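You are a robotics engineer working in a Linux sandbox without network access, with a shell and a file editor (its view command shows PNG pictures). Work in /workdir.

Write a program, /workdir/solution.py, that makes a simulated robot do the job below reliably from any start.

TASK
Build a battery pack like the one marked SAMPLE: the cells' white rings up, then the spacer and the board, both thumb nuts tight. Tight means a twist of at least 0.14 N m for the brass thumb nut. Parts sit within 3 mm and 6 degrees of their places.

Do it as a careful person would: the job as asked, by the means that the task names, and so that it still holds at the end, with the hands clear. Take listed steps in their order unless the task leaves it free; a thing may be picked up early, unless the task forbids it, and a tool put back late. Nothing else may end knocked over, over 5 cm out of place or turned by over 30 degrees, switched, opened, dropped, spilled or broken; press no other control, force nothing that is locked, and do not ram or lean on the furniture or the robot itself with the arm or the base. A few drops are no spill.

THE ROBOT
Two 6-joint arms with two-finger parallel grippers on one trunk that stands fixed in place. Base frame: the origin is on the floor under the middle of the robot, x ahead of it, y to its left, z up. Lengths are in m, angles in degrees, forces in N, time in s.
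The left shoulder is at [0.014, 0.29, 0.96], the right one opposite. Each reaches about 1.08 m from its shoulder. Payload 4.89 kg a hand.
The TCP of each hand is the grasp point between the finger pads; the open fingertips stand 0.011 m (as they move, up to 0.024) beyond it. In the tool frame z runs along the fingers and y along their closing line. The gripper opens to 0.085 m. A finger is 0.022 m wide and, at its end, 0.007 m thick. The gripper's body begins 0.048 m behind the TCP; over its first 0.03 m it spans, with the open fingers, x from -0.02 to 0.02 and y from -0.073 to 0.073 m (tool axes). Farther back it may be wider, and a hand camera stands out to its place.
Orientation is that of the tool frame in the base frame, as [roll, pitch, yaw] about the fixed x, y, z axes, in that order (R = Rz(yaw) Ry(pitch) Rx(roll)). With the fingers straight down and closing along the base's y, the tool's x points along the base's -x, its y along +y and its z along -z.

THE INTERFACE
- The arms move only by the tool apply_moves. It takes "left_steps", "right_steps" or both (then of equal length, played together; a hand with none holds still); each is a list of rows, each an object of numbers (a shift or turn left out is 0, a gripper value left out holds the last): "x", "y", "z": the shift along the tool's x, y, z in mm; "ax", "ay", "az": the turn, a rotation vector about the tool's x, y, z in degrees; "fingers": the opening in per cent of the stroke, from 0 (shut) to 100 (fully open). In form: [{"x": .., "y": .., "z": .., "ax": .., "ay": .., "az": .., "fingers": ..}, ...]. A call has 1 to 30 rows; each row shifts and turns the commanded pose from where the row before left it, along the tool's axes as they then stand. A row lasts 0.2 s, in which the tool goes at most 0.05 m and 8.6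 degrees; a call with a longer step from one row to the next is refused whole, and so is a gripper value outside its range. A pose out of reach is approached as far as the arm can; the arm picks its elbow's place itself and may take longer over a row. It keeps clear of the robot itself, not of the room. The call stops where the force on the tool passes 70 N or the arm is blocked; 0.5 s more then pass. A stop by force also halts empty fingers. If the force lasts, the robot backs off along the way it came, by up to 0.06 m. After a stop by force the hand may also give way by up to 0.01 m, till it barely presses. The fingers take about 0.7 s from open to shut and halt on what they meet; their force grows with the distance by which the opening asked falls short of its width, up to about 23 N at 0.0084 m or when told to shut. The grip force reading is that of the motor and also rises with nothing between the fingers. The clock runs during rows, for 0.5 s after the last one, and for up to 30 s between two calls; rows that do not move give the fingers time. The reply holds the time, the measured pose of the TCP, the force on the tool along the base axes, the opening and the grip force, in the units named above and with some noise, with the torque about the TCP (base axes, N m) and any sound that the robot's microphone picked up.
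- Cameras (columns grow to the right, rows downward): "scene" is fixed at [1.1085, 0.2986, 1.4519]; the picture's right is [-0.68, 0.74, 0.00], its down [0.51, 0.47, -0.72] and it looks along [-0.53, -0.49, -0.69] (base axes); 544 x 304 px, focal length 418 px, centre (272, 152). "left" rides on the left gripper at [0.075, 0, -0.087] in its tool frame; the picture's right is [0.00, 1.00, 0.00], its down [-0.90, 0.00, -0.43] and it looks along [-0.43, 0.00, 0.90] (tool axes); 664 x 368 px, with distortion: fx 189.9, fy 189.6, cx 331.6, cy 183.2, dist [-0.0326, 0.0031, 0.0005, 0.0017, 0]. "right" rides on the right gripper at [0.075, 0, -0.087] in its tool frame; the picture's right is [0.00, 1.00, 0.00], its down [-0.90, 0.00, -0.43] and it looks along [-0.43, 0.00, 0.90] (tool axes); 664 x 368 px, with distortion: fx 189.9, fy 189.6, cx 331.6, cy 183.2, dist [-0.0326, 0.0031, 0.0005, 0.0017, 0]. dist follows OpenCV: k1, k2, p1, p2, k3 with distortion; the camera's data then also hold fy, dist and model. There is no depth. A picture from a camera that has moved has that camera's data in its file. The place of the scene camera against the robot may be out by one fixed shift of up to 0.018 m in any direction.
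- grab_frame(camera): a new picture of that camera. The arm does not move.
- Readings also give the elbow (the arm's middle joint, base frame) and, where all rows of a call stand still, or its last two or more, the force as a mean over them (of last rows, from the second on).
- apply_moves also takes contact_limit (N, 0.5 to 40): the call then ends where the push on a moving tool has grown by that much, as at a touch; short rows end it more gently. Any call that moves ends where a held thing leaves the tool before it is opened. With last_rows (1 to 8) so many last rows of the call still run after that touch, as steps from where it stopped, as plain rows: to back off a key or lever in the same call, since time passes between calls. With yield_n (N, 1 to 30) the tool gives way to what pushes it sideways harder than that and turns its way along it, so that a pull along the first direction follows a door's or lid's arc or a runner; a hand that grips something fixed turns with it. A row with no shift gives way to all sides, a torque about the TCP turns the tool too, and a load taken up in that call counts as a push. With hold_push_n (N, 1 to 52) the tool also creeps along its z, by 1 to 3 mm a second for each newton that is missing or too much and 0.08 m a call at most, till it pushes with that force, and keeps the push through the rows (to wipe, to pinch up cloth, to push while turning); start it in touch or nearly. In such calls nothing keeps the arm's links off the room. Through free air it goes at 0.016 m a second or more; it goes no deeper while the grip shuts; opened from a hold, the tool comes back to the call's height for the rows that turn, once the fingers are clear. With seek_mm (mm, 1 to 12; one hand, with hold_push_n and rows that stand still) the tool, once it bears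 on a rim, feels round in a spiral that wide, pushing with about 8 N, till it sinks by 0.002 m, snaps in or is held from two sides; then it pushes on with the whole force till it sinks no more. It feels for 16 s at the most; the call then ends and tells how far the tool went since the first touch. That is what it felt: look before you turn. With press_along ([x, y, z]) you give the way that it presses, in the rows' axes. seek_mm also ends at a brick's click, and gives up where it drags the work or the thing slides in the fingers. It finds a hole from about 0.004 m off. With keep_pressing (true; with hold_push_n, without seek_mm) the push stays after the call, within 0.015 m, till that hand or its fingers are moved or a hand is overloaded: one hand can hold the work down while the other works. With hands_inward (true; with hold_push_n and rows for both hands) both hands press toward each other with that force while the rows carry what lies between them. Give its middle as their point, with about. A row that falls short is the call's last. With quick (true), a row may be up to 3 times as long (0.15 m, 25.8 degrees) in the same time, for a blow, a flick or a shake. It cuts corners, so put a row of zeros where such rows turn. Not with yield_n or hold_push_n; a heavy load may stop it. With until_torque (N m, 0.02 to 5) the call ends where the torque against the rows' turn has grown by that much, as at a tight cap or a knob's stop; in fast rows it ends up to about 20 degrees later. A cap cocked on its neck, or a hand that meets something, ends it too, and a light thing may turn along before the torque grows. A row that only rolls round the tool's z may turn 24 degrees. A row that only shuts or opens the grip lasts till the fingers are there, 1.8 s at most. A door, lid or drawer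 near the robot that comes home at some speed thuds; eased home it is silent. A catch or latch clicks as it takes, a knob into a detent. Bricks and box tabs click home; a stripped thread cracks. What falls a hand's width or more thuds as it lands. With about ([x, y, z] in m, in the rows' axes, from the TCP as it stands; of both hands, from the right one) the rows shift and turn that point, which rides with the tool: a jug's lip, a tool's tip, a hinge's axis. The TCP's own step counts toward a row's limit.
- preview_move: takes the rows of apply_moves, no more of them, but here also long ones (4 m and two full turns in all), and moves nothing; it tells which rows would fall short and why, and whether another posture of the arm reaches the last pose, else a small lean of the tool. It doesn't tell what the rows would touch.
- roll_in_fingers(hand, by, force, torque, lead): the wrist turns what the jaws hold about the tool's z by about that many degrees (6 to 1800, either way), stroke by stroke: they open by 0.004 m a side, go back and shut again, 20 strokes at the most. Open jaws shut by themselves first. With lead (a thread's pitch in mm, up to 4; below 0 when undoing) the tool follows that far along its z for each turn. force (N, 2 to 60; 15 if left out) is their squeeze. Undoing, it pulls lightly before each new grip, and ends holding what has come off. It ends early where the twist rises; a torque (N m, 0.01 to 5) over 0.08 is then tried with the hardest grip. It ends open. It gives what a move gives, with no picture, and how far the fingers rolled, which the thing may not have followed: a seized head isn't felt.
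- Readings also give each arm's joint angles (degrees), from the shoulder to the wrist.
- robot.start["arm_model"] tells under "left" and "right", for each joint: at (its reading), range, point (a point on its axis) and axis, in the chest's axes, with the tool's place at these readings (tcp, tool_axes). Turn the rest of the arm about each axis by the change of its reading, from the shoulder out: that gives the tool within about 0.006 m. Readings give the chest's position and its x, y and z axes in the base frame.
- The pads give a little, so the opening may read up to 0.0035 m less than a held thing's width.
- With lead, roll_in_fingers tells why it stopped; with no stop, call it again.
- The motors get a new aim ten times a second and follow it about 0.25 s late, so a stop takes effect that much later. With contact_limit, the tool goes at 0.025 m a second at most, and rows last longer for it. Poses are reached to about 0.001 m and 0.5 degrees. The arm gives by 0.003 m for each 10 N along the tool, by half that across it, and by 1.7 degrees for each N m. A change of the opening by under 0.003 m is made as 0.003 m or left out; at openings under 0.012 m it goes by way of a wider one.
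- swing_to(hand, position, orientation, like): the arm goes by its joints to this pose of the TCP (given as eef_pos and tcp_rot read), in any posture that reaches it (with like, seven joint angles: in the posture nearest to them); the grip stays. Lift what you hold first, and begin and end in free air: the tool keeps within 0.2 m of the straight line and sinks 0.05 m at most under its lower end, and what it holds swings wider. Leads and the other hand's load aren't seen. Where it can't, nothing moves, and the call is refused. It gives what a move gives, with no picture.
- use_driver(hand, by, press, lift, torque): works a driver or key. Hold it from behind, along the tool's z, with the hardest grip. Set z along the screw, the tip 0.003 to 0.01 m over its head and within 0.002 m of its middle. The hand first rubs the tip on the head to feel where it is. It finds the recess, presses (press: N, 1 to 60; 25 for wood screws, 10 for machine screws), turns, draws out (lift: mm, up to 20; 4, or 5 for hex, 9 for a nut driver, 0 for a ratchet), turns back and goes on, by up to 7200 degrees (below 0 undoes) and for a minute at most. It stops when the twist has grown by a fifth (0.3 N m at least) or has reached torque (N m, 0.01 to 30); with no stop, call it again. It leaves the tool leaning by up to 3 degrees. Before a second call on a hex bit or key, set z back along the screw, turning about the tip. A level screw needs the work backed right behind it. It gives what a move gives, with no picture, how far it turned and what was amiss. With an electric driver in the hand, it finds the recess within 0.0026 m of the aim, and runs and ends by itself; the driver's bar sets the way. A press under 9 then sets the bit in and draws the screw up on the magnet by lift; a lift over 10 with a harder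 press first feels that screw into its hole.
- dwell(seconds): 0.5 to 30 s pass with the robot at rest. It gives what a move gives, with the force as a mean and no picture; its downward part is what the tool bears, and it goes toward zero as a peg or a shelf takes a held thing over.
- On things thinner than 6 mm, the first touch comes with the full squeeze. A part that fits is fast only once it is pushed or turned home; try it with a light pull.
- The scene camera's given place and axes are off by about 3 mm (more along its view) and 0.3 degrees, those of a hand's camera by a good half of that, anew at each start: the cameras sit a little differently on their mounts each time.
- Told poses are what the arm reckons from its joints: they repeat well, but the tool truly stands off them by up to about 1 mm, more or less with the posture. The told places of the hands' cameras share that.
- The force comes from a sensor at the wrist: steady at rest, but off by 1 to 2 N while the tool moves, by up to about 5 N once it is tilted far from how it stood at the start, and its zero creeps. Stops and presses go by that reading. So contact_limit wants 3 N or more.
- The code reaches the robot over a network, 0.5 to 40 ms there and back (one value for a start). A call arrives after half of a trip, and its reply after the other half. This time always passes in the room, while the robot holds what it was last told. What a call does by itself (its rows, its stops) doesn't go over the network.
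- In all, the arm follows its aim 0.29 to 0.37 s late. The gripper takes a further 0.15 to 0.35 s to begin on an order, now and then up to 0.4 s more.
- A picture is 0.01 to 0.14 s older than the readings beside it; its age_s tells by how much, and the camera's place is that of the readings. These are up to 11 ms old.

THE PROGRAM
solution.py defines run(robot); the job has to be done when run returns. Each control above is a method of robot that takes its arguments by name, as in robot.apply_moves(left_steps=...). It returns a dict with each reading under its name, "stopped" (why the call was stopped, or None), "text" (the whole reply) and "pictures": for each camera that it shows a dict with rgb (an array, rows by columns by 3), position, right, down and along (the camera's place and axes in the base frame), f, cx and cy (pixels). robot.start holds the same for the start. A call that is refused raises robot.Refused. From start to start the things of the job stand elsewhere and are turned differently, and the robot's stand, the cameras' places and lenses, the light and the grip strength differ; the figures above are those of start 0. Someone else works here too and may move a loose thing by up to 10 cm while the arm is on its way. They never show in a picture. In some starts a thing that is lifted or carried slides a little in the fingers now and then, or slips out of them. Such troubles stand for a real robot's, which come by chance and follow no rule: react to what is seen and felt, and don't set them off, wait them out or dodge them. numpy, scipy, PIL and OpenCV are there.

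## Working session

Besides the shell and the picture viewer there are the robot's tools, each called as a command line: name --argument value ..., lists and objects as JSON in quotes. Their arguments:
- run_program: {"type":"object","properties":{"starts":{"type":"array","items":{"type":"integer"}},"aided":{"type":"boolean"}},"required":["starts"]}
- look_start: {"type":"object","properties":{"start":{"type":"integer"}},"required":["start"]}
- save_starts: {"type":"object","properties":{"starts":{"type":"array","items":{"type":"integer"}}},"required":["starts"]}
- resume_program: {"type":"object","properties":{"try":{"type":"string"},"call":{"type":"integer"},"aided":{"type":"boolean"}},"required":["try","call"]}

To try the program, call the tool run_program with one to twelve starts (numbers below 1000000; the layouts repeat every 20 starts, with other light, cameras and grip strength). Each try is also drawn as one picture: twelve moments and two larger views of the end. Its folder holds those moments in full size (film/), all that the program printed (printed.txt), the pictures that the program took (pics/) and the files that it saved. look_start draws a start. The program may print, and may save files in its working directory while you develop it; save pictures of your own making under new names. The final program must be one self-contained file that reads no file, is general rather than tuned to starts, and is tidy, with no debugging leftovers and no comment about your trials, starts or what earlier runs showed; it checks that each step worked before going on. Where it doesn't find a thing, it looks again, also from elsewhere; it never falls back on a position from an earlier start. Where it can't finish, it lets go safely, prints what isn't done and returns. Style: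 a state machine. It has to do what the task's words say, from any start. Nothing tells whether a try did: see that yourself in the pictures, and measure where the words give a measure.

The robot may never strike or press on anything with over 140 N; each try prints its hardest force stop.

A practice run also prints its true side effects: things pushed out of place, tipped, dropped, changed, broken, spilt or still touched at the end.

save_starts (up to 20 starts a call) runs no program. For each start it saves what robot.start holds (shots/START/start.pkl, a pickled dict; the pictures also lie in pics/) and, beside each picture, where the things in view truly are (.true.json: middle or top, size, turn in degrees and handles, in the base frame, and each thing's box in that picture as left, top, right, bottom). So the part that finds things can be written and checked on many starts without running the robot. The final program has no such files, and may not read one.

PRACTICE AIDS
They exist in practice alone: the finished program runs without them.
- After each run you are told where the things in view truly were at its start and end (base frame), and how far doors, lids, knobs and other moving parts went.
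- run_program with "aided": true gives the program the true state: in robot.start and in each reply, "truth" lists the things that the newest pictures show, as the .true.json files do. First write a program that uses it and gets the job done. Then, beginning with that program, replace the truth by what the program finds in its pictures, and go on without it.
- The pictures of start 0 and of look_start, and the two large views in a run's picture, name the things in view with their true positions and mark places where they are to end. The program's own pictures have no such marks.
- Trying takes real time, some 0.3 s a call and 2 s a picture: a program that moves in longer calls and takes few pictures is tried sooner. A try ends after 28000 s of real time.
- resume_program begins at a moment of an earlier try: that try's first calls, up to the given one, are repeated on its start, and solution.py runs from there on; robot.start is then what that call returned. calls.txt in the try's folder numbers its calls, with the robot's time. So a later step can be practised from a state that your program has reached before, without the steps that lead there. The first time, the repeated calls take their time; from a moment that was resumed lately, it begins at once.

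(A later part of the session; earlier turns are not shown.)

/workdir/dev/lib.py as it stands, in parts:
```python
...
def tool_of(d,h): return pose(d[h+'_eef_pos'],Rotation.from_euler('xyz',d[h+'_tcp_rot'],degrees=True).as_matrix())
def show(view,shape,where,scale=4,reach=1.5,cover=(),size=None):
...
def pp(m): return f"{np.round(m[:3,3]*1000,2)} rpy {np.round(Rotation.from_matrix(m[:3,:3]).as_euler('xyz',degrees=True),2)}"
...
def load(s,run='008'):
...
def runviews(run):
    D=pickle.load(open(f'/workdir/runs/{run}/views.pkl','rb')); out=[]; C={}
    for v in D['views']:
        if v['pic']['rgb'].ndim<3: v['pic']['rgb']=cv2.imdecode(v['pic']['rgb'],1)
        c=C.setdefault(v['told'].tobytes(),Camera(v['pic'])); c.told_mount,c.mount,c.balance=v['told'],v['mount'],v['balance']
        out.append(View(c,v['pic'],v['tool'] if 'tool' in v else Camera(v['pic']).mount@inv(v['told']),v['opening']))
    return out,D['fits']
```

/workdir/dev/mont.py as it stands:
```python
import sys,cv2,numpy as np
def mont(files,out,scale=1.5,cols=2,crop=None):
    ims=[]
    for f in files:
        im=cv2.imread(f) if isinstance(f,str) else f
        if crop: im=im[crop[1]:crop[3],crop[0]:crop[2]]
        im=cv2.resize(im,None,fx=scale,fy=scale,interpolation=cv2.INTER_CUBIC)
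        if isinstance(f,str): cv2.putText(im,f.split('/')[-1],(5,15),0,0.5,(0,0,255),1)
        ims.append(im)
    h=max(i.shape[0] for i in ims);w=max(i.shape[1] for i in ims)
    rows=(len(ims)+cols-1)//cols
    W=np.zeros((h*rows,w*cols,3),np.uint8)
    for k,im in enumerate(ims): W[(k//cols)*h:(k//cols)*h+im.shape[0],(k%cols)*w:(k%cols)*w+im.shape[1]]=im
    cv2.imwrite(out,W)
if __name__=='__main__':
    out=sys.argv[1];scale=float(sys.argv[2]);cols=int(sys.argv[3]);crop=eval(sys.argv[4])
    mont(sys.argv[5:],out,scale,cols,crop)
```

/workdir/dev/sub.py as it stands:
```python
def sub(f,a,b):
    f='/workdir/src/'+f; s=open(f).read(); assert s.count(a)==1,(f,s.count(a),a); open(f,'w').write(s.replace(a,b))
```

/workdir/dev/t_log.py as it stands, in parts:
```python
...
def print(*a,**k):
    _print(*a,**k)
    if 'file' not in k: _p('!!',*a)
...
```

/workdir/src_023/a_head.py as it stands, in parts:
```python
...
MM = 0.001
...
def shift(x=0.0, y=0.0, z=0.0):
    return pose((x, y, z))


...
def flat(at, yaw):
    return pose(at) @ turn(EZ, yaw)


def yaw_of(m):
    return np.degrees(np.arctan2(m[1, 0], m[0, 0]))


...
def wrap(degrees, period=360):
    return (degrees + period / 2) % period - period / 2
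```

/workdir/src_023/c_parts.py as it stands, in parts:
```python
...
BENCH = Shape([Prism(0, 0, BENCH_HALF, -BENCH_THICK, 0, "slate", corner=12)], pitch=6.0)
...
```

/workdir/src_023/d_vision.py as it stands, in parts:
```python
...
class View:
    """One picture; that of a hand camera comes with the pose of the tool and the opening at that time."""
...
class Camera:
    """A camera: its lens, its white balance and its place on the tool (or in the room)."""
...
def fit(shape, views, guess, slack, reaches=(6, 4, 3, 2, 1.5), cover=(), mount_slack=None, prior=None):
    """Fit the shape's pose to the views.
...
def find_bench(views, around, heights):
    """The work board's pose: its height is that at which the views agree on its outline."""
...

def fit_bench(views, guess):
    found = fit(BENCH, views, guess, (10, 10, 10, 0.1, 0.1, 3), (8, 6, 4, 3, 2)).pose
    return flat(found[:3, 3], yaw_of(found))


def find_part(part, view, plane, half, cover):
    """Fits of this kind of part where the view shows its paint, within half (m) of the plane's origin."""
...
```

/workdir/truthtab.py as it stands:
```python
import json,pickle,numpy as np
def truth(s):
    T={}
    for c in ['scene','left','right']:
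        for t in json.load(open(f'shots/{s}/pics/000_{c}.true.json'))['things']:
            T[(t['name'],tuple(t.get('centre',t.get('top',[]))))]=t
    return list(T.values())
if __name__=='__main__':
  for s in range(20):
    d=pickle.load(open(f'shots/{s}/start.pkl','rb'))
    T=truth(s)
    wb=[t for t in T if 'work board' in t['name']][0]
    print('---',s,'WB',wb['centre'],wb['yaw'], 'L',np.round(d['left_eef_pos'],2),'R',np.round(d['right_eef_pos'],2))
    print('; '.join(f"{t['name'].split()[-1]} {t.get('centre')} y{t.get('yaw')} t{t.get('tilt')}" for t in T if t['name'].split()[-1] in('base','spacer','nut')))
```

```bash
cd /workdir && cat dev/t_log.py dev/t_noroll.py dev/lib.py dev/o23.py dev/sum.sh dev/lg.sh dev/build.sh dev/sub.py; ls runs | tail -30; nproc
```

```text
# ======== dev logging
import pickle as _pk, time as _tm, os as _os, resource as _rs, signal as _sg
MOST_SETBACKS=int(9)
class _Dog(BaseException): pass
def _bark(*a): raise _Dog('watchdog')
try:
    _rs.setrlimit(_rs.RLIMIT_CPU,(1100,1100)); _sg.signal(_sg.SIGVTALRM,_bark); _sg.setitimer(_sg.ITIMER_VIRTUAL,700)
except Exception as _e: print('no watchdog',_e)
def _pp(m): return f"{np.round(m[:3,3]*1000,1).tolist()} rpy {np.round(Rotation.from_matrix(m[:3,:3]).as_euler('xyz',degrees=True),1).tolist()}"
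def _dd(a,b): return np.round(untwist(inv(a)@b)*[1e3,1e3,1e3,57.3,57.3,57.3],1).tolist()
_LOG=open('log.txt','w'); _V=[]; _J=[None]; _N=[0]
def _p(*a):
    print(*a,file=_LOG,flush=True)
    if _LOG.tell()>2e6 or _tm.process_time()>900: raise _Dog('watchdog')
def _wrap(cls,name,after=None,before=None):
    f=getattr(cls,name)
    def g(*a,**k):
        b=before(*a,**k) if before else None
        r=f(*a,**k)
        if after: after(r,b,*a,**k)
        return r
    g.__name__=name; setattr(cls,name,g)
for _n in 'find_work_board survey calibrate choose_site set_base put_back fetch_part pass_cell seat_part tighten_nut inspect recover give_up'.split():
    _wrap(Job,_n,before=lambda j,n=_n:(_J.__setitem__(0,j),_p(f"== {n} t={j.rig.readings['time_s']} cpu={_tm.process_time():.0f} mem={_rs.getrusage(0).ru_maxrss>>10} call={_N[0]+max(len(_V)-3,0)}")))
_v0=View.__init__
def _vi(self,camera,picture,tool=np.eye(4),opening=None):
    _v0(self,camera,picture,tool,opening); self.n=len(_V); _V.append((dict(picture,rgb=cv2.imencode('.png',picture['rgb'])[1]),tool,opening,camera))
View.__init__=_vi
_wrap(Hand,'look',after=lambda r,b,h:_p(f"  look #{r.n} {h.side}",np.degrees(h.joints).round().astype(int).tolist(),*( (h.load.shape.name,'held',_pp(h.load.pose),'d',_dd(b,h.load.pose)) if h.load else ())),before=lambda h:h.load.pose if h.load else None)
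_wrap(Hand,'feel',after=lambda r,b,h,g,**k:_p(f"  feel {h.side} left {_dd(g,h.pose)} F {h.reading('ft_force').tolist()} {'STOP' if h.rig.readings['stopped'] else ''}"))
_wrap(Hand,'press',after=lambda r,b,h,*a,**k:_p(f"  press {a} {k} moved {_dd(b,h.pose)} F {h.reading('ft_force').tolist()} {h.rig.readings['stopped']}"),before=lambda h,*a,**k:h.pose)
_wrap(Hand,'take',after=lambda r,b,h,t:_p(f"  take {h.side} {t.shape.name} w={h.opening} held {_pp(h.load.pose)} tool {_pp(h.pose)}"))
_wrap(Job,'examine',after=lambda r,b,j,h,t,tool:_p(f"  examine {t.shape.name} {_pp(r.pose)} moved {np.round((r.at-t.at)*1e3,1).tolist()} best {sorted([(round(float(f[2]),2),round(tilt_of(f[4]))) for f in _F[-40:] if f[1]==_F[-1][1]])[::-1][:4]}"))
_wrap(Room,'search',after=lambda r,b,j,p,v,*a:_p(f"  search {p.name} views {[x.n for x in v]}",[(np.round(f.pose[:3,3]*1e3).astype(int).tolist(),round(float(f.share),2)) for f in r[:7]]))
_wrap(Job,'track_base',after=lambda r,b,j,v,*a,**k:_p(f"  base {r} {_pp(j.room.base.pose)} d {_dd(b,j.room.base.pose)} share {_F[-1][2]:.2f}/{_F[-1][3]}"),before=lambda j,v,*a,**k:j.room.base.pose)
_wrap(Job,'gauge',after=lambda r,b,j,h,*s:_p("  gauge",[x.shape.name for x in s],[round(float(x)*1e3,1) for x in r],'shares',[(round(float(f[2]),2),f[3]) for f in _F[-sum(1+(x.shape is NUT) for x in s):]]))
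_wrap(Room,'site',after=lambda r,b,room,*a:_p("  site",None if r is None else _pp(inv(room.bench)@r)))
def _call(r,b,rig,c,**k):
    _N[0]+=1
    if c=='roll_in_fingers': _p(f"  roll {r['stopped']} rolled {r.get('fingers rolled')} strokes {r.get('strokes')} pos {r[k['hand']+'_eef_pos']} F {r['left_ft_force']} {r['right_ft_force']}")
    for l in r['text'].split('\n'):
        if 'sound' in l.lower() or 'heard' in l.lower(): _p('  ~~',l[:150])
_wrap(Rig,'call',after=_call)
_F=[]; _fit=fit
def fit(shape,views,guess,*a,**k):
    r=_fit(shape,views,guess,*a,**k); _F.append((getattr(shape,'name','x'),[v.n for v in views],r.share,r.count,r.pose))
    if k.get('mount_slack'): _p('  cal',_pp(r.pose),round(r.share,2),_dd(views[0].camera.told_mount,views[0].camera.mount))
    if k.get('prior') is not None: _p(f'    inhand share {r.share:.2f}/{r.count}')
    return r
_run=run
_print=print
def print(*a,**k):
    _print(*a,**k)
    if 'file' not in k: _p('!!',*a)
def run(robot):
    try: _run(robot)
    except _Dog:
        import traceback; _print(traceback.format_exc()[-1500:])
    finally:
        _pk.dump(dict(views=[dict(pic=p,tool=t,opening=o,told=c.told_mount,mount=c.mount,balance=c.balance) for p,t,o,c in _V],fits=_F),open('views.pkl','wb'))

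# ======== dev: skip the thread turning
_FAKE=[]; _c0=Rig.call; _g0=Job.gauge
def _c1(rig,c,**k):
    if c!='roll_in_fingers': return _c0(rig,c,**k)
    _FAKE.append(k['hand']); rig.readings=dict(rig.readings,**{'fingers rolled':0.0}); return {'stopped':'rose to the torque'}
def _g1(j,h,*seats): return [x-(4*MM if s.shape is NUT and j.hand_at(s).side in _FAKE else 0) for x,s in zip(_g0(j,h,*seats),seats)]
Rig.call=_c1; Job.gauge=_g1
import glob,pickle,sys
exec(''.join(open(f).read() for f in sorted(glob.glob('/workdir/src/[a-d]_*.py'))))
def tool_of(d,h): return pose(d[h+'_eef_pos'],Rotation.from_euler('xyz',d[h+'_tcp_rot'],degrees=True).as_matrix())
def show(view,shape,where,scale=4,reach=1.5,cover=(),size=None):
    pts,uv,n,t,f=find_edges(view,shape,where,reach,cover)
    p=view.project(carry(where,pts))
    im=cv2.resize(np.clip(view.rgb/1.3,0,1)[...,::-1]**0.7*255,None,fx=scale,fy=scale,interpolation=cv2.INTER_CUBIC).clip(0,255).astype(np.uint8)
    for a,b,ok in zip(p,uv,f):
        good=ok and np.linalg.norm(a-b)<0.9
        cv2.circle(im,tuple(((a+.5)*scale).astype(int).tolist()),1,(0,255,0) if good else (0,0,255),-1)
    if size:
        c=(p.min(0)+p.max(0))/2 if len(p) else view.project(where[:3,3])
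        x0=int(np.clip(c[0]*scale-size[0]/2,0,im.shape[1]-size[0]));y0=int(np.clip(c[1]*scale-size[1]/2,0,im.shape[0]-size[1]))
        im=im[y0:y0+size[1],x0:x0+size[0]]
    return im
def pp(m): return f"{np.round(m[:3,3]*1000,2)} rpy {np.round(Rotation.from_matrix(m[:3,:3]).as_euler('xyz',degrees=True),2)}"
sys.path.insert(0,'/workdir/dev'); sys.path.insert(0,'/workdir')
from mont import mont
def load(s,run='008'):
    d=pickle.load(open(f'/workdir/shots/{s}/start.pkl','rb'))
    cams={h:Camera(d['pictures'][h],tool_of(d,h)) for h in('left','right')}
    V={}
    for v in pickle.load(open(f'/workdir/runs/{run}_start{s}/views.pkl','rb')):
        V.setdefault((v['tag'],v['side']),[]).append(View(cams[v['side']],v['pic'],v['opening']))
    import os; os.chdir('/workdir')
    from truthtab import truth
    T={}
    for t in truth(s): T.setdefault(t['name'],[]).append(t)
    return d,cams,V,T
def calib(cams,V,T):
    t=T['protection board'][0]; g=flat([*t['centre'][:2],.758],t['yaw'])
    f=fit(BOARD,V['calR','right'][:1],g,(5,5,3,.2,.2,4),reaches=(8,6,4))
    f=fit(BOARD,V['calR','right'],f.pose,(8,8,8,.2,.2,4),reaches=(10,8,6,4,3,2,1.5,1.5),mount_slack=(5,.3),prior=g)
    t=T['sample battery pack'][0]; g=flat([*t['centre'][:2],.748],t['yaw'])
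    f=fit(SAMPLE,V['calL','left'][:1],g,(5,5,3,.5,.5,4),reaches=(8,6,4))
    f=fit(SAMPLE,V['calL','left'],f.pose,(8,8,8,.5,.5,4),reaches=(10,8,6,4,3,2,1.5,1.5),mount_slack=(5,.3),prior=g)
def runviews(run):
    D=pickle.load(open(f'/workdir/runs/{run}/views.pkl','rb')); out=[]; C={}
    for v in D['views']:
        if v['pic']['rgb'].ndim<3: v['pic']['rgb']=cv2.imdecode(v['pic']['rgb'],1)
        c=C.setdefault(v['told'].tobytes(),Camera(v['pic'])); c.told_mount,c.mount,c.balance=v['told'],v['mount'],v['balance']
        out.append(View(c,v['pic'],v['tool'] if 'tool' in v else Camera(v['pic']).mount@inv(v['told']),v['opening']))
    return out,D['fits']
exec(open('/workdir/dev/lib.py').read())
import os; os.chdir('/workdir')
from truthtab import truth
for d in sorted(glob.glob('runs/02[46]_start*/views.pkl')):
    run=d.split('/')[1]; s=int(run.split('start')[1])%20
    V,F=runviews(run)
    t=[t for t in truth(s) if t['name']=='pack work board'][0]; T=flat([*t['centre'][:2],.748],t['yaw']+90)
    fs=[f for f in F if f[0]=='x']; b=fs[-1][4]; ns=fs[-1][1]
    if len(V)<14: continue
    cal=[f[1] for f in F if f[0] in('sample','board') and len(f[1])==4][:2]
    e=lambda m:np.round(np.r_[(m[:3,3]-T[:3,3])*1e3,wrap(yaw_of(m)-yaw_of(T))],1).tolist()
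    r1=fit_bench([V[n] for n in ns],b); r2=fit_bench([V[n] for n in ns+cal[0]+cal[1]],b); r3=fit_bench([V[n] for n in cal[0]+cal[1]],b)
    cz=[f[4][2,3]*1e3-(10 if f[0]=='board' else 0)-748 for f in F if f[0] in('sample','board') and len(f[1])==4][:2]
    print(run,ns,e(b),'|',e(r1),'|',e(r2),'|',e(r3),np.round(cz,1))
#!/bin/bash
# usage: sum.sh RUN  -- short digest of each start's log
for d in /workdir/runs/$1_start*; do echo "-- $(basename $d)"; python3 - $d <<'P'
import sys,re
L=open(sys.argv[1]+'/log.txt').read().split('\n'); out=[]; rolls=[]
for l in L:
    if l.startswith('  roll'): rolls.append(re.search(r'rolled (\S+)',l).group(1).split('.')[0]+('T' if 'rose' in l else '' if 'roll None' in l else '?'))
    elif l.startswith('== tighten'): rolls.append('|')
    elif l.startswith(('!!','CHECK','  ~~')): out.append(l[:170])
print('\n'.join(out)); print('rolls',' '.join(rolls))
print('put_back',sum(l.startswith('== put_back') for l in L),'seek',sum('seek_mm' in l for l in L),'cell y',[float(x) for l in L for x in re.findall(r'cell held \[\S+, (\S+),',l)][::3],'gauges',[x for l in L for x in re.findall(r'gauge .*?\] \[(.*?)\]',l)])
P
done
#!/bin/bash
# context around setbacks
grep -B${2:-6} '^!!' runs/$1/log.txt | cut -c1-210
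#!/bin/bash
# usage: build.sh pattern extra...
cd /workdir; cat src/$1_*.py > solution.py; shift; for f in "$@"; do cat $f >> solution.py; done; python3 -m py_compile solution.py && echo built $(wc -l < solution.py)
def sub(f,a,b):
    f='/workdir/src/'+f; s=open(f).read(); assert s.count(a)==1,(f,s.count(a),a); open(f,'w').write(s.replace(a,b))
022_start7
022_start8
023_start11
023_start13
023_start17
023_start8
024_start200
024_start201
024_start202
024_start204
024_start205
024_start209
024_start210
024_start213
024_start215
024_start216
024_start218
024_start219
026_start203
026_start204
026_start206
026_start207
026_start208
026_start211
026_start212
026_start213
026_start214
026_start215
026_start217
026_start219
2
```

```bash
cd /workdir && cat > dev/o24.py <<'E'
exec(open('/workdir/dev/lib.py').read())
import os; os.chdir('/workdir')
from truthtab import truth
run=sys.argv[1]; s=int(run.split('start')[1])%20
V,F=runviews(run)
t=[t for t in truth(s) if t['name']=='pack work board'][0]; T=flat([*t['centre'][:2],.748],t['yaw']+90)
e=lambda m:np.round(np.r_[(m[:3,3]-T[:3,3])*1e3,wrap(yaw_of(m)-yaw_of(T))],1).tolist()
print(pp(T))
for f in F:
    if f[0]=='x': print(f[1],round(f[2],2),f[3],e(f[4]))
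for v in V: v.camera.mount=v.camera.told_mount
g=find_bench(V[:3],(0.65,0),np.arange(.6,.9,.01)); print('guess',e(g))
b=[f for f in F if f[0]=='x'][-1][4]
ims=[show(v,BENCH,b,1) for v in V[:5]]
ims=[cv2.copyMakeBorder(i,0,368-i.shape[0],0,664-i.shape[1],0) for i in ims]
cv2.imwrite('v/b1.png',np.vstack([np.hstack(ims[:2]),np.hstack(ims[2:4]),np.hstack([ims[4],ims[4]*0])]))
E
python3 dev/o24.py 026_start217
```

```text
[ 751. -129.  748.] rpy [0. 0. 0.]
[0, 1, 2] 0.6 375 [-0.2, -43.4, -1.9, 0.5]
[3, 4] 0.62 405 [-1.2, -38.1, -4.1, 0.6]
guess [-3.0, -33.0, -8.0, 0.0]
```

```bash
cd /workdir && dev/lg.sh 026_start214 8; echo; dev/lg.sh 026_start203 7
```

```text
  examine nut [651.3, 43.4, 754.3] rpy [0.0, 0.0, 0.0] moved [-1.7, 1.1, 0.6] best [(0.95, 6), (0.93, 8), (0.93, 4), (0.93, 4)]
  feel left left [-0.7, -0.5, -0.7, 0.2, -0.1, 0.1] F [0.0, 0.4, 0.4] 
  feel left left [0.1, 0.0, 0.8, 0.1, -0.1, 0.2] F [0.4, 0.1, -0.1] 
  take left nut w=0.0221 held [-0.3, 0.0, 21.3] rpy [180.0, 0.3, 180.0] tool [651.2, 43.5, 775.6] rpy [179.8, -0.3, 164.8]
    inhand share 1.00/69
  look #69 left [22, 41, 87, 127, 90, 6] nut held [-0.4, 0.0, 22.3] rpy [-180.0, 0.5, 180.0] d [0.1, 0.0, -1.0, 0.0, -0.2, 0.0]
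== seat_part t=560.4 cpu=35 mem=143 call=357
  ~~ heard: thud
!! Setback in seat_part: the nut has left the left hand
--
  search nut views [72, 73, 74] [([694, 74, 756], 0.98)]
  examine nut [694.3, 73.7, 757.0] rpy [180.0, 0.0, 0.0] moved [1.1, 0.2, 1.8] best [(0.95, 168), (0.94, 167), (0.91, 27), (0.91, 27)]
  feel left left [0.4, -0.0, 0.4, -0.1, -0.0, 0.1] F [-0.9, 0.0, 0.8] 
  feel left left [0.4, 0.1, -0.6, 0.2, -0.3, 0.2] F [-0.8, -0.2, 1.1] 
  take left nut w=0.0216 held [8.2, 0.0, 20.5] rpy [0.0, 50.3, 0.0] tool [685.2, 79.0, 776.4] rpy [180.0, 50.3, 149.7]
    inhand share 0.37/26
  look #75 left [13, 47, 113, 209, 77, -11] nut held [5.1, -0.3, 25.2] rpy [-2.3, 70.8, -0.3] d [-5.6, -0.3, 0.7, -2.1, 20.5, 0.3]
== put_back t=611.0 cpu=45 mem=170 call=386
!! Setback in put_back: row 6 steps farther than a row can; nothing moved
--
== survey t=614.1 cpu=46 mem=170 call=388
    inhand share 0.46/35
  look #76 left [14, 20, 89, 119, 92, 14] nut held [5.1, -0.3, 25.2] rpy [-2.3, 70.8, -0.3] d [0.0, 0.0, 0.0, 0.0, 0.0, 0.0]
  look #77 right [10, 18, 92, 120, 92, 10]
  search sample views [76, 77] [([749, -19, 748], 0.96), ([777, 184, 748], 0.95)]
  base True [747.8, -18.7, 748.8] rpy [-0.0, -0.0, 89.6] d [0.2, 0.8, 0.8, -0.0, -0.0, 0.1] share 1.00/218
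== put_back t=624.1 cpu=47 mem=172 call=395
  ~~ heard: thud
!! Setback in put_back: the nut has left the left hand
--
  feel left left [-0.3, 0.4, -0.8, -0.5, -0.2, 0.2] F [-0.6, -0.6, 0.7] 
  look #112 right [23, 39, 79, 129, 95, 23]
  base True [750.6, -18.6, 747.3] rpy [-0.0, 0.0, 89.5] d [0.4, -0.1, 0.8, -0.0, 0.0, 0.1] share 1.00/102
  gauge ['nut'] [4.2] shares [(0.78, 49), (0.78, 47)]
== inspect t=945.3 cpu=76 mem=174 call=598
  look #113 right [23, 39, 78, 129, 95, 23]
  base True [750.5, -18.4, 747.4] rpy [-0.0, -0.0, 89.5] d [0.2, 0.1, 0.1, -0.0, -0.0, -0.1] share 1.00/105
  gauge ['board', 'nut', 'nut'] [1.0, 4.4, 3.7] shares [(0.99, 159), (0.83, 64), (0.81, 61), (0.8, 52), (0.8, 52)]
!! The pack is built and both nuts are tight.

== fetch_part t=110.7 cpu=19 mem=143 call=68
  look #21 left [11, 44, 70, 113, 90, 8]
  look #22 left [16, 40, 77, 116, 90, 12]
  search cell views [21, 22] [([717, 94, 765], 0.96)]
  examine cell [717.8, 93.9, 757.6] rpy [-179.2, 89.3, -179.3] moved [-0.1, -1.8, -10.6] best [(0.92, 91), (0.9, 91)]
  feel left left [0.6, -1.4, -0.3, -0.2, -0.1, -0.1] F [0.4, -0.4, 0.4] 
  feel left left [0.2, 0.3, 1.0, 0.5, 0.1, -0.1] F [0.1, 0.2, 0.4] 
!! Setback in fetch_part: the left hand has missed the cell
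--
== fetch_part t=306.2 cpu=33 mem=152 call=186
  look #41 left [3, 39, 78, 117, 90, 4]
  look #42 left [8, 35, 85, 120, 90, 9]
  search cell views [41, 42] [([717, 194, 759], 0.96)]
  examine cell [717.3, 193.7, 758.0] rpy [0.1, 88.2, 179.8] moved [1.2, 0.5, -3.6] best [(0.93, 88), (0.9, 91)]
  feel left left [-0.2, 0.4, -0.7, 0.0, -0.1, -0.0] F [0.4, 0.8, 0.8] 
  feel left left [0.4, -0.4, 0.7, 0.0, -0.1, -0.0] F [0.5, -0.1, 0.9] 
!! Setback in fetch_part: the left hand has missed the cell
--
  examine spacer [820.9, -228.4, 748.1] rpy [-0.7, 0.5, 89.2] moved [0.1, -0.7, -2.5] best [(0.94, 1)]
  feel right left [0.6, 0.0, -0.2, -0.2, 0.1, 0.1] F [-0.3, 0.1, -0.1] 
  feel right left [0.5, 0.4, -0.4, 0.2, 0.3, 0.0] F [-0.9, -0.3, 0.5] 
  take right spacer w=0.03 held [-0.7, 0.0, 24.8] rpy [180.0, 0.3, 180.0] tool [820.5, -228.7, 772.9] rpy [-179.8, -0.8, -90.8]
    inhand share 1.00/188
  look #67 right [4, 51, 68, 119, 91, -85] spacer held [-1.2, -0.1, 25.0] rpy [-179.9, 1.1, 179.8] d [0.5, -0.1, -0.2, 0.1, -0.8, 0.2]
== seat_part t=567.0 cpu=49 mem=159 call=357
!! Setback in seat_part: the spacer has left the right hand
--
  examine nut [617.4, 118.0, 745.7] rpy [0.0, 0.0, 0.0] moved [0.2, -0.0, 1.4] best [(0.95, 10), (0.95, 9), (0.95, 7), (0.94, 10)]
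  feel right left [-0.3, 0.0, -0.1, 0.3, -0.0, -0.1] F [-1.4, -0.7, 0.2] 
  feel right left [-0.1, 0.3, 0.6, -0.0, 0.3, 0.2] F [-0.8, -1.0, 0.3] 
  take right nut w=0.0208 held [-0.0, 0.0, 21.5] rpy [180.0, 0.3, 180.0] tool [617.5, 118.3, 767.2] rpy [180.0, -0.3, 179.8]
    inhand share 1.00/65
  look #85 right [34, 50, 70, 120, 90, 34] nut held [-0.5, -0.1, 22.0] rpy [180.0, 1.0, 180.0] d [0.5, -0.1, -0.6, -0.0, -0.7, -0.0]
== put_back t=730.7 cpu=67 mem=167 call=463
!! Setback in put_back: the nut has left the right hand
--
  look #107 right [22, 42, 74, 127, 95, 23]
  base True [778.3, -25.8, 745.5] rpy [0.0, -0.0, 88.6] d [-0.7, -0.8, 1.6, 0.0, 0.0, -0.1] share 1.00/102
  gauge ['nut'] [5.1] shares [(0.78, 56), (0.79, 57)]
== inspect t=942.8 cpu=83 mem=173 call=595
  look #108 right [22, 42, 74, 127, 95, 23]
  base True [778.2, -25.7, 745.6] rpy [-0.0, -0.0, 88.6] d [0.1, 0.2, 0.0, -0.0, -0.0, -0.0] share 0.97/102
  gauge ['board', 'nut', 'nut'] [1.3, 3.8, 4.4] shares [(0.98, 158), (0.81, 46), (0.8, 44), (0.7, 49), (0.72, 50)]
!! The pack is built and both nuts are tight.
```

View /workdir/v/b1.png

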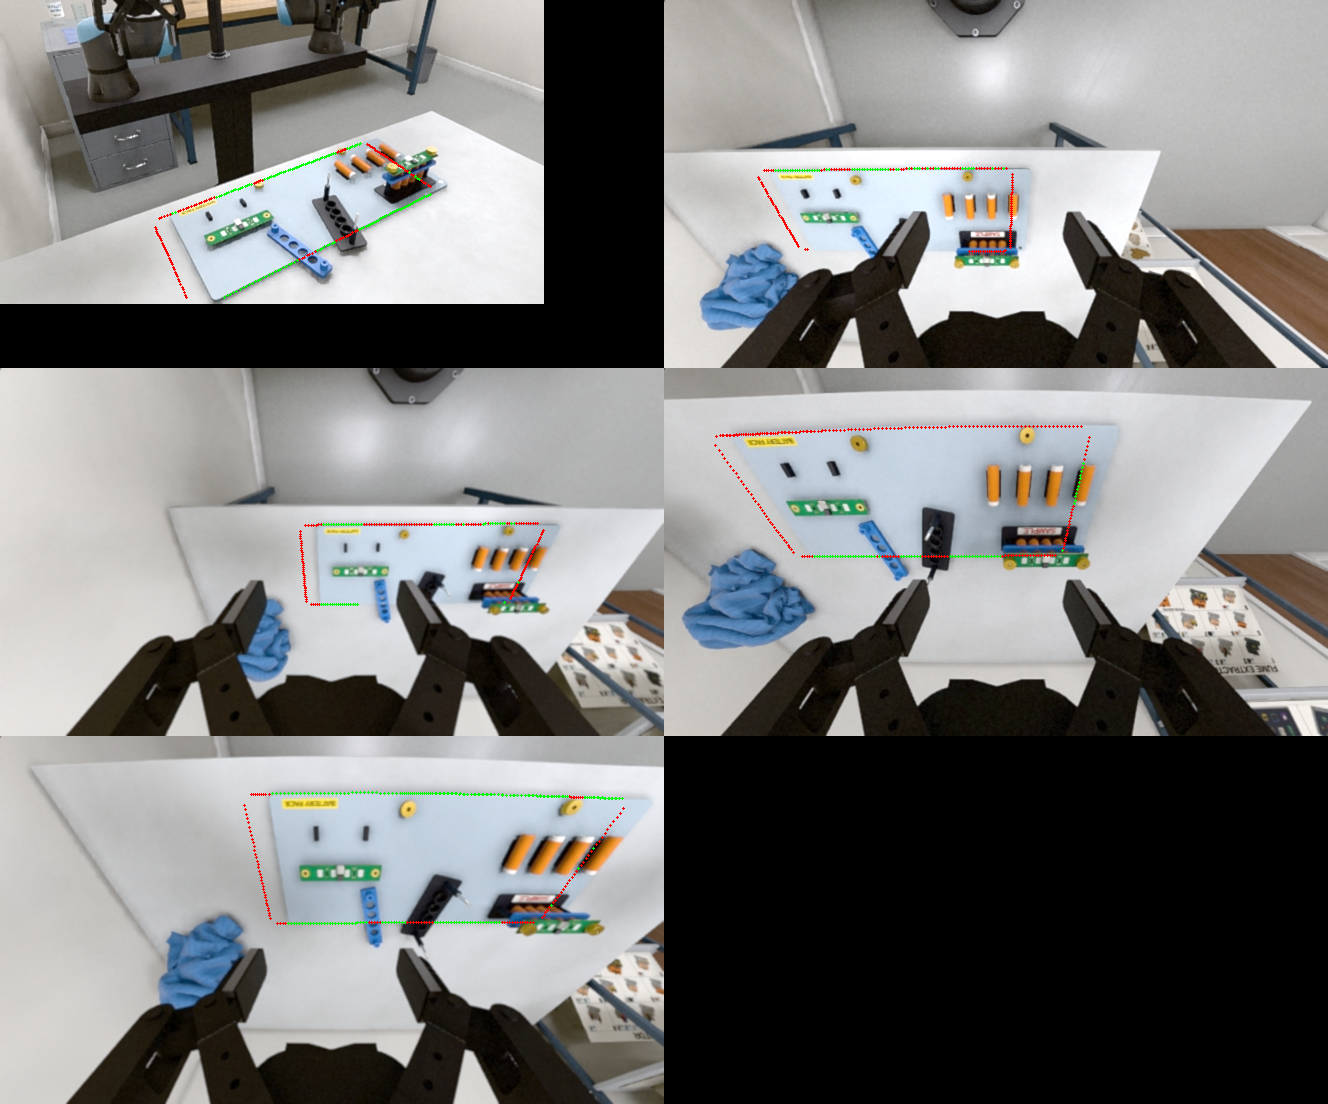

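```bash
cd /workdir && cp -r src src_026 && cat > /tmp/e1.py <<'E'
exec(open('/workdir/dev/sub.py').read())
sub('d_vision.py','''def fit_bench(views, guess):
    found = fit(BENCH, views, guess, (10, 10, 10, 0.1, 0.1, 3), (8, 6, 4, 3, 2)).pose
    return flat(found[:3, 3], yaw_of(found))
''','''def fit_bench(views, guess):
    """Things that stand on its ends hide them, so the fit starts at several places along its length."""
    fits = [fit(BENCH, views, guess @ shift(y=y * MM), (10, 10, 10, 0.1, 0.1, 3), (8, 6, 4, 3, 2)) for y in range(-60, 61, 20)]
    found = max(fits, key=lambda each: each.share).pose
    return flat(found[:3, 3], yaw_of(found))
''')
E
python3 /tmp/e1.py; ls shots | tr '\n' ' '; cat > dev/o25.py <<'E'
exec(open('/workdir/dev/lib.py').read())
import os,time; os.chdir('/workdir')
from truthtab import truth
for s in sorted(int(x) for x in os.listdir('shots') if x.isdigit()):
    d=pickle.load(open(f'/workdir/shots/{s}/start.pkl','rb')); P=d['pictures']
    V=[View(Camera(P['scene']),P['scene'])]+[View(Camera(P[h],tool_of(d,h)),P[h],tool_of(d,h),.085) for h in('left','right')]
    t=[t for t in truth(s%20) if t['name']=='pack work board'][0]; T=flat([*t['centre'][:2],.748],t['yaw']+90)
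    e=lambda m:np.round(np.r_[(m[:3,3]-T[:3,3])*1e3,wrap(yaw_of(m)-yaw_of(T))],1).tolist()
    g=find_bench(V,(0.65,0),np.arange(.6,.9,.01)); t0=time.time(); b=fit_bench(V,g)
    print(s,e(g),e(b),round(time.time()-t0,1))
E
python3 dev/o25.py
```

```text
0 1 10 1009 106 107 11 12 123452 13 14 15 16 17 18 19 2 20011 21 215 22 23 3 308 4 44 5 5010 6 65 7 8 9 999993 0 [-5.0, 5.0, 2.0, -1.0] [-1.9, 10.1, 3.6, -0.0] 0.4
1 [-2.0, -1.0, 2.0, -1.0] [-2.2, -1.3, 2.3, 0.3] 0.4
2 [-4.0, -2.0, -8.0, 0.0] [-3.0, -1.2, -3.8, -0.3] 0.4
3 [-5.0, 0.0, -8.0, 3.0] [-8.0, 0.7, 2.1, -0.2] 0.4
4 [-1.0, -2.0, -8.0, 0.0] [-2.5, 0.1, -1.3, 0.2] 0.4
5 [1.0, 0.0, 2.0, 0.0] [-0.8, -7.2, 9.7, 0.2] 0.4
6 [-1.0, -3.0, -8.0, 1.0] [-2.6, -2.2, -8.2, 0.5] 0.4
7 [-7.0, -8.0, 12.0, 0.0] [-2.5, 3.0, 16.4, 0.2] 0.4
8 [-5.0, -2.0, -8.0, 1.0] [-2.6, -0.8, -0.5, 0.6] 0.4
9 [3.0, -1.0, -8.0, 2.0] [-1.3, -1.7, -6.1, 0.3] 0.4
10 [-1.0, 2.0, -8.0, 0.0] [-0.3, -1.3, -6.5, -0.0] 0.4
11 [-3.0, -3.0, 12.0, 1.0] [-5.6, 1.5, 14.2, -0.3] 0.4
12 [-5.0, 0.0, 2.0, 0.0] [-4.7, -0.9, 12.8, -0.5] 0.4
13 [-3.0, -2.0, -8.0, 1.0] [-1.0, -1.3, -3.1, -0.4] 0.4
14 [-3.0, 0.0, 2.0, 0.0] [-1.7, -2.2, -2.7, -0.1] 0.4
15 [1.0, -1.0, 2.0, 1.0] [-2.3, 3.1, 1.7, 0.6] 0.4
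16 [1.0, -6.0, 2.0, 0.0] [-2.0, -3.8, 2.5, -0.2] 0.4
17 [-3.0, -3.0, 2.0, 0.0] [-0.8, -2.7, 1.2, 0.6] 0.4
18 [-3.0, -12.0, 2.0, 0.0] [-2.6, -1.2, 3.5, -0.1] 0.4
19 [-4.0, -1.0, 2.0, 1.0] [-3.6, -2.2, 5.8, -0.6] 0.4
21 [4.0, -1.0, -8.0, -1.0] [3.3, -0.7, -4.0, 0.1] 0.4
22 [-4.0, -2.0, 2.0, 0.0] [-2.3, -4.2, 11.9, -0.2] 0.4
23 [-11.0, -6.0, 2.0, 0.0] [-4.9, 2.7, 14.1, -0.1] 0.4
44 [-1.0, -8.0, -8.0, 0.0] [-4.5, -1.6, 3.2, 0.0] 0.4
65 [-5.0, -6.0, 2.0, 0.0] [-4.4, -2.5, 0.5, -0.0] 0.4
106 [-1.0, -3.0, -8.0, 1.0] [-3.9, -1.0, -5.9, 0.4] 0.4
107 [-1.0, -2.0, 2.0, 0.0] [-1.3, -13.1, 6.0, -0.1] 0.4
215 [1.0, -1.0, 2.0, 1.0] [-1.5, -0.9, 5.3, 0.2] 0.4
308 [-5.0, -2.0, -8.0, 1.0] [-2.7, -3.1, -5.7, 0.5] 0.4
1009 [-3.0, -1.0, 2.0, -1.0] [-0.7, -2.6, -2.2, 0.4] 0.4
5010 [-1.0, -4.0, -8.0, 0.0] [-0.0, -0.0, 0.4, -0.1] 0.4
20011 [-3.0, -3.0, 2.0, 1.0] [-0.8, -1.3, -1.2, -0.2] 0.4
123452 [1.0, 0.0, 2.0, 0.0] [-1.8, 0.4, 1.0, -0.2] 0.4
999993 [3.0, -2.0, -8.0, 1.0] [-0.5, 3.1, -4.3, -0.4] 0.4
```

```bash
cd /workdir && python3 dev/o23.py
```

```text
024_start200 [3, 4] [-0.7, -0.5, -3.2, 0.1] | [0.1, 0.6, -2.4, 0.1] | [-0.7, 0.6, -0.7, 0.1] | [-0.8, 0.6, -1.2, 0.1] [-1.1 -0. ]
024_start201 [3, 4] [2.2, -2.1, -1.9, -0.1] | [-0.6, 0.0, 0.4, 0.2] | [-0.4, -0.1, -0.1, 0.2] | [-0.4, -0.1, 0.0, 0.2] [ 0.8 -0.1]
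024_start202 [3, 4] [-1.6, 0.1, -0.2, -0.4] | [0.4, 0.2, -0.9, -0.4] | [0.2, -0.0, -0.5, -0.3] | [0.1, -0.0, -0.7, -0.3] [-0.  -0.7]
024_start205 [3, 4] [1.5, -1.7, -1.9, -0.1] | [-0.4, -0.6, 0.2, 0.0] | [-0.0, -0.1, -0.6, -0.0] | [0.1, -0.1, -0.2, -0.0] [-0.2  0.2]
024_start209 [3, 4] [-2.0, 5.4, -3.3, 1.1] | [-0.7, -0.2, -0.5, 0.6] | [0.1, -0.1, -0.6, 0.4] | [0.2, -0.0, -0.1, 0.4] [-0.2  0.8]
024_start210 [3, 4] [-1.9, -2.1, 0.6, 0.5] | [-0.2, 0.4, -2.4, 0.0] | [-0.1, 0.7, -1.8, -0.0] | [-0.0, 0.7, -1.4, -0.1] [0.5 0.2]
024_start216 [3, 4] [1.0, 1.6, -3.4, -0.1] | [0.2, 0.6, -1.4, -0.1] | [0.1, 0.2, -0.8, -0.1] | [0.2, 0.1, -0.6, -0.1] [ 0.3 -0.3]
024_start218 [3, 4] [-1.3, -2.5, -0.1, -0.1] | [0.3, -0.6, 0.9, -0.1] | [0.4, -0.3, 0.1, -0.0] | [0.4, -0.2, 0.1, 0.0] [ 0.5 -0.2]
026_start203 [3, 4] [-1.1, 0.9, -1.6, -0.4] | [0.1, -0.3, -4.0, -0.1] | [-0.4, -0.0, -0.8, -0.0] | [-0.3, 0.0, -0.8, -0.0] [-2.  -0.7]
026_start204 [3, 4] [-1.9, -3.0, -6.6, 0.1] | [-0.6, 0.2, -1.5, 0.2] | [-0.8, -0.2, -0.9, 0.1] | [-0.7, -0.1, -0.4, 0.1] [-0.1  0.1]
026_start206 [3, 4] [0.2, -2.5, -5.3, 0.8] | [-0.1, -0.8, -1.2, 0.5] | [0.0, -0.3, -0.5, 0.4] | [0.1, -0.3, -0.2, 0.4] [ 0.  -0.5]
026_start207 [3, 4] [-0.8, 0.7, -3.3, -0.0] | [0.2, 0.6, -1.3, -0.1] | [-0.1, 0.4, -0.1, -0.0] | [-0.1, 0.4, 0.1, -0.0] [0.7 0. ]
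026_start208 [3, 4] [-1.4, 4.3, -3.3, 0.5] | [-0.7, 0.3, -2.2, 0.5] | [-0.8, 0.3, -1.2, 0.6] | [-0.5, 0.5, -0.5, 0.6] [ 0.4 -0.4]
026_start211 [3, 4] [-1.6, 0.7, -3.9, -0.3] | [-0.6, -0.0, 0.5, -0.3] | [-0.3, -0.2, -0.1, -0.2] | [-0.1, -0.1, 0.4, -0.3] [0.4 0. ]
026_start212 [3, 4] [-3.8, -0.4, 0.1, 0.2] | [-0.8, -0.3, 1.0, 0.2] | [0.2, 0.2, -0.0, 0.0] | [0.2, 0.3, -0.2, 0.1] [1.3 0.9]
026_start213 [3, 4] [-1.8, -2.8, 0.2, -0.2] | [0.2, -0.0, -0.7, -0.2] | [-0.4, -0.3, -0.6, -0.4] | [-0.4, -0.3, -0.5, -0.4] [ 1.2 -0.4]
026_start214 [3, 4] [1.6, -1.5, -0.3, 0.1] | [-0.2, -0.4, 0.3, 0.1] | [0.1, -0.1, -0.6, 0.0] | [-0.0, -0.1, -1.0, 0.1] [0.4 0.2]
026_start215 [3, 4] [2.1, 3.4, -4.4, 0.6] | [0.1, 0.1, -1.1, 0.4] | [-0.3, 0.3, -0.1, 0.4] | [-0.3, 0.3, -0.0, 0.3] [ 0.3 -0.1]
026_start217 [3, 4] [-1.2, -38.1, -4.1, 0.6] | [-0.1, 1.6, -0.6, 0.7] | [-0.7, 1.4, -1.3, 0.5] | [-0.7, 1.4, -1.6, 0.5] [-0.2 -1.2]
026_start219 [3, 4] [1.8, -3.1, -3.4, -0.3] | [0.1, -0.3, -0.6, -0.2] | [-0.0, -0.5, -1.0, -0.3] | [-0.1, -0.5, -1.3, -0.3] [ 0.8 -0.8]
```

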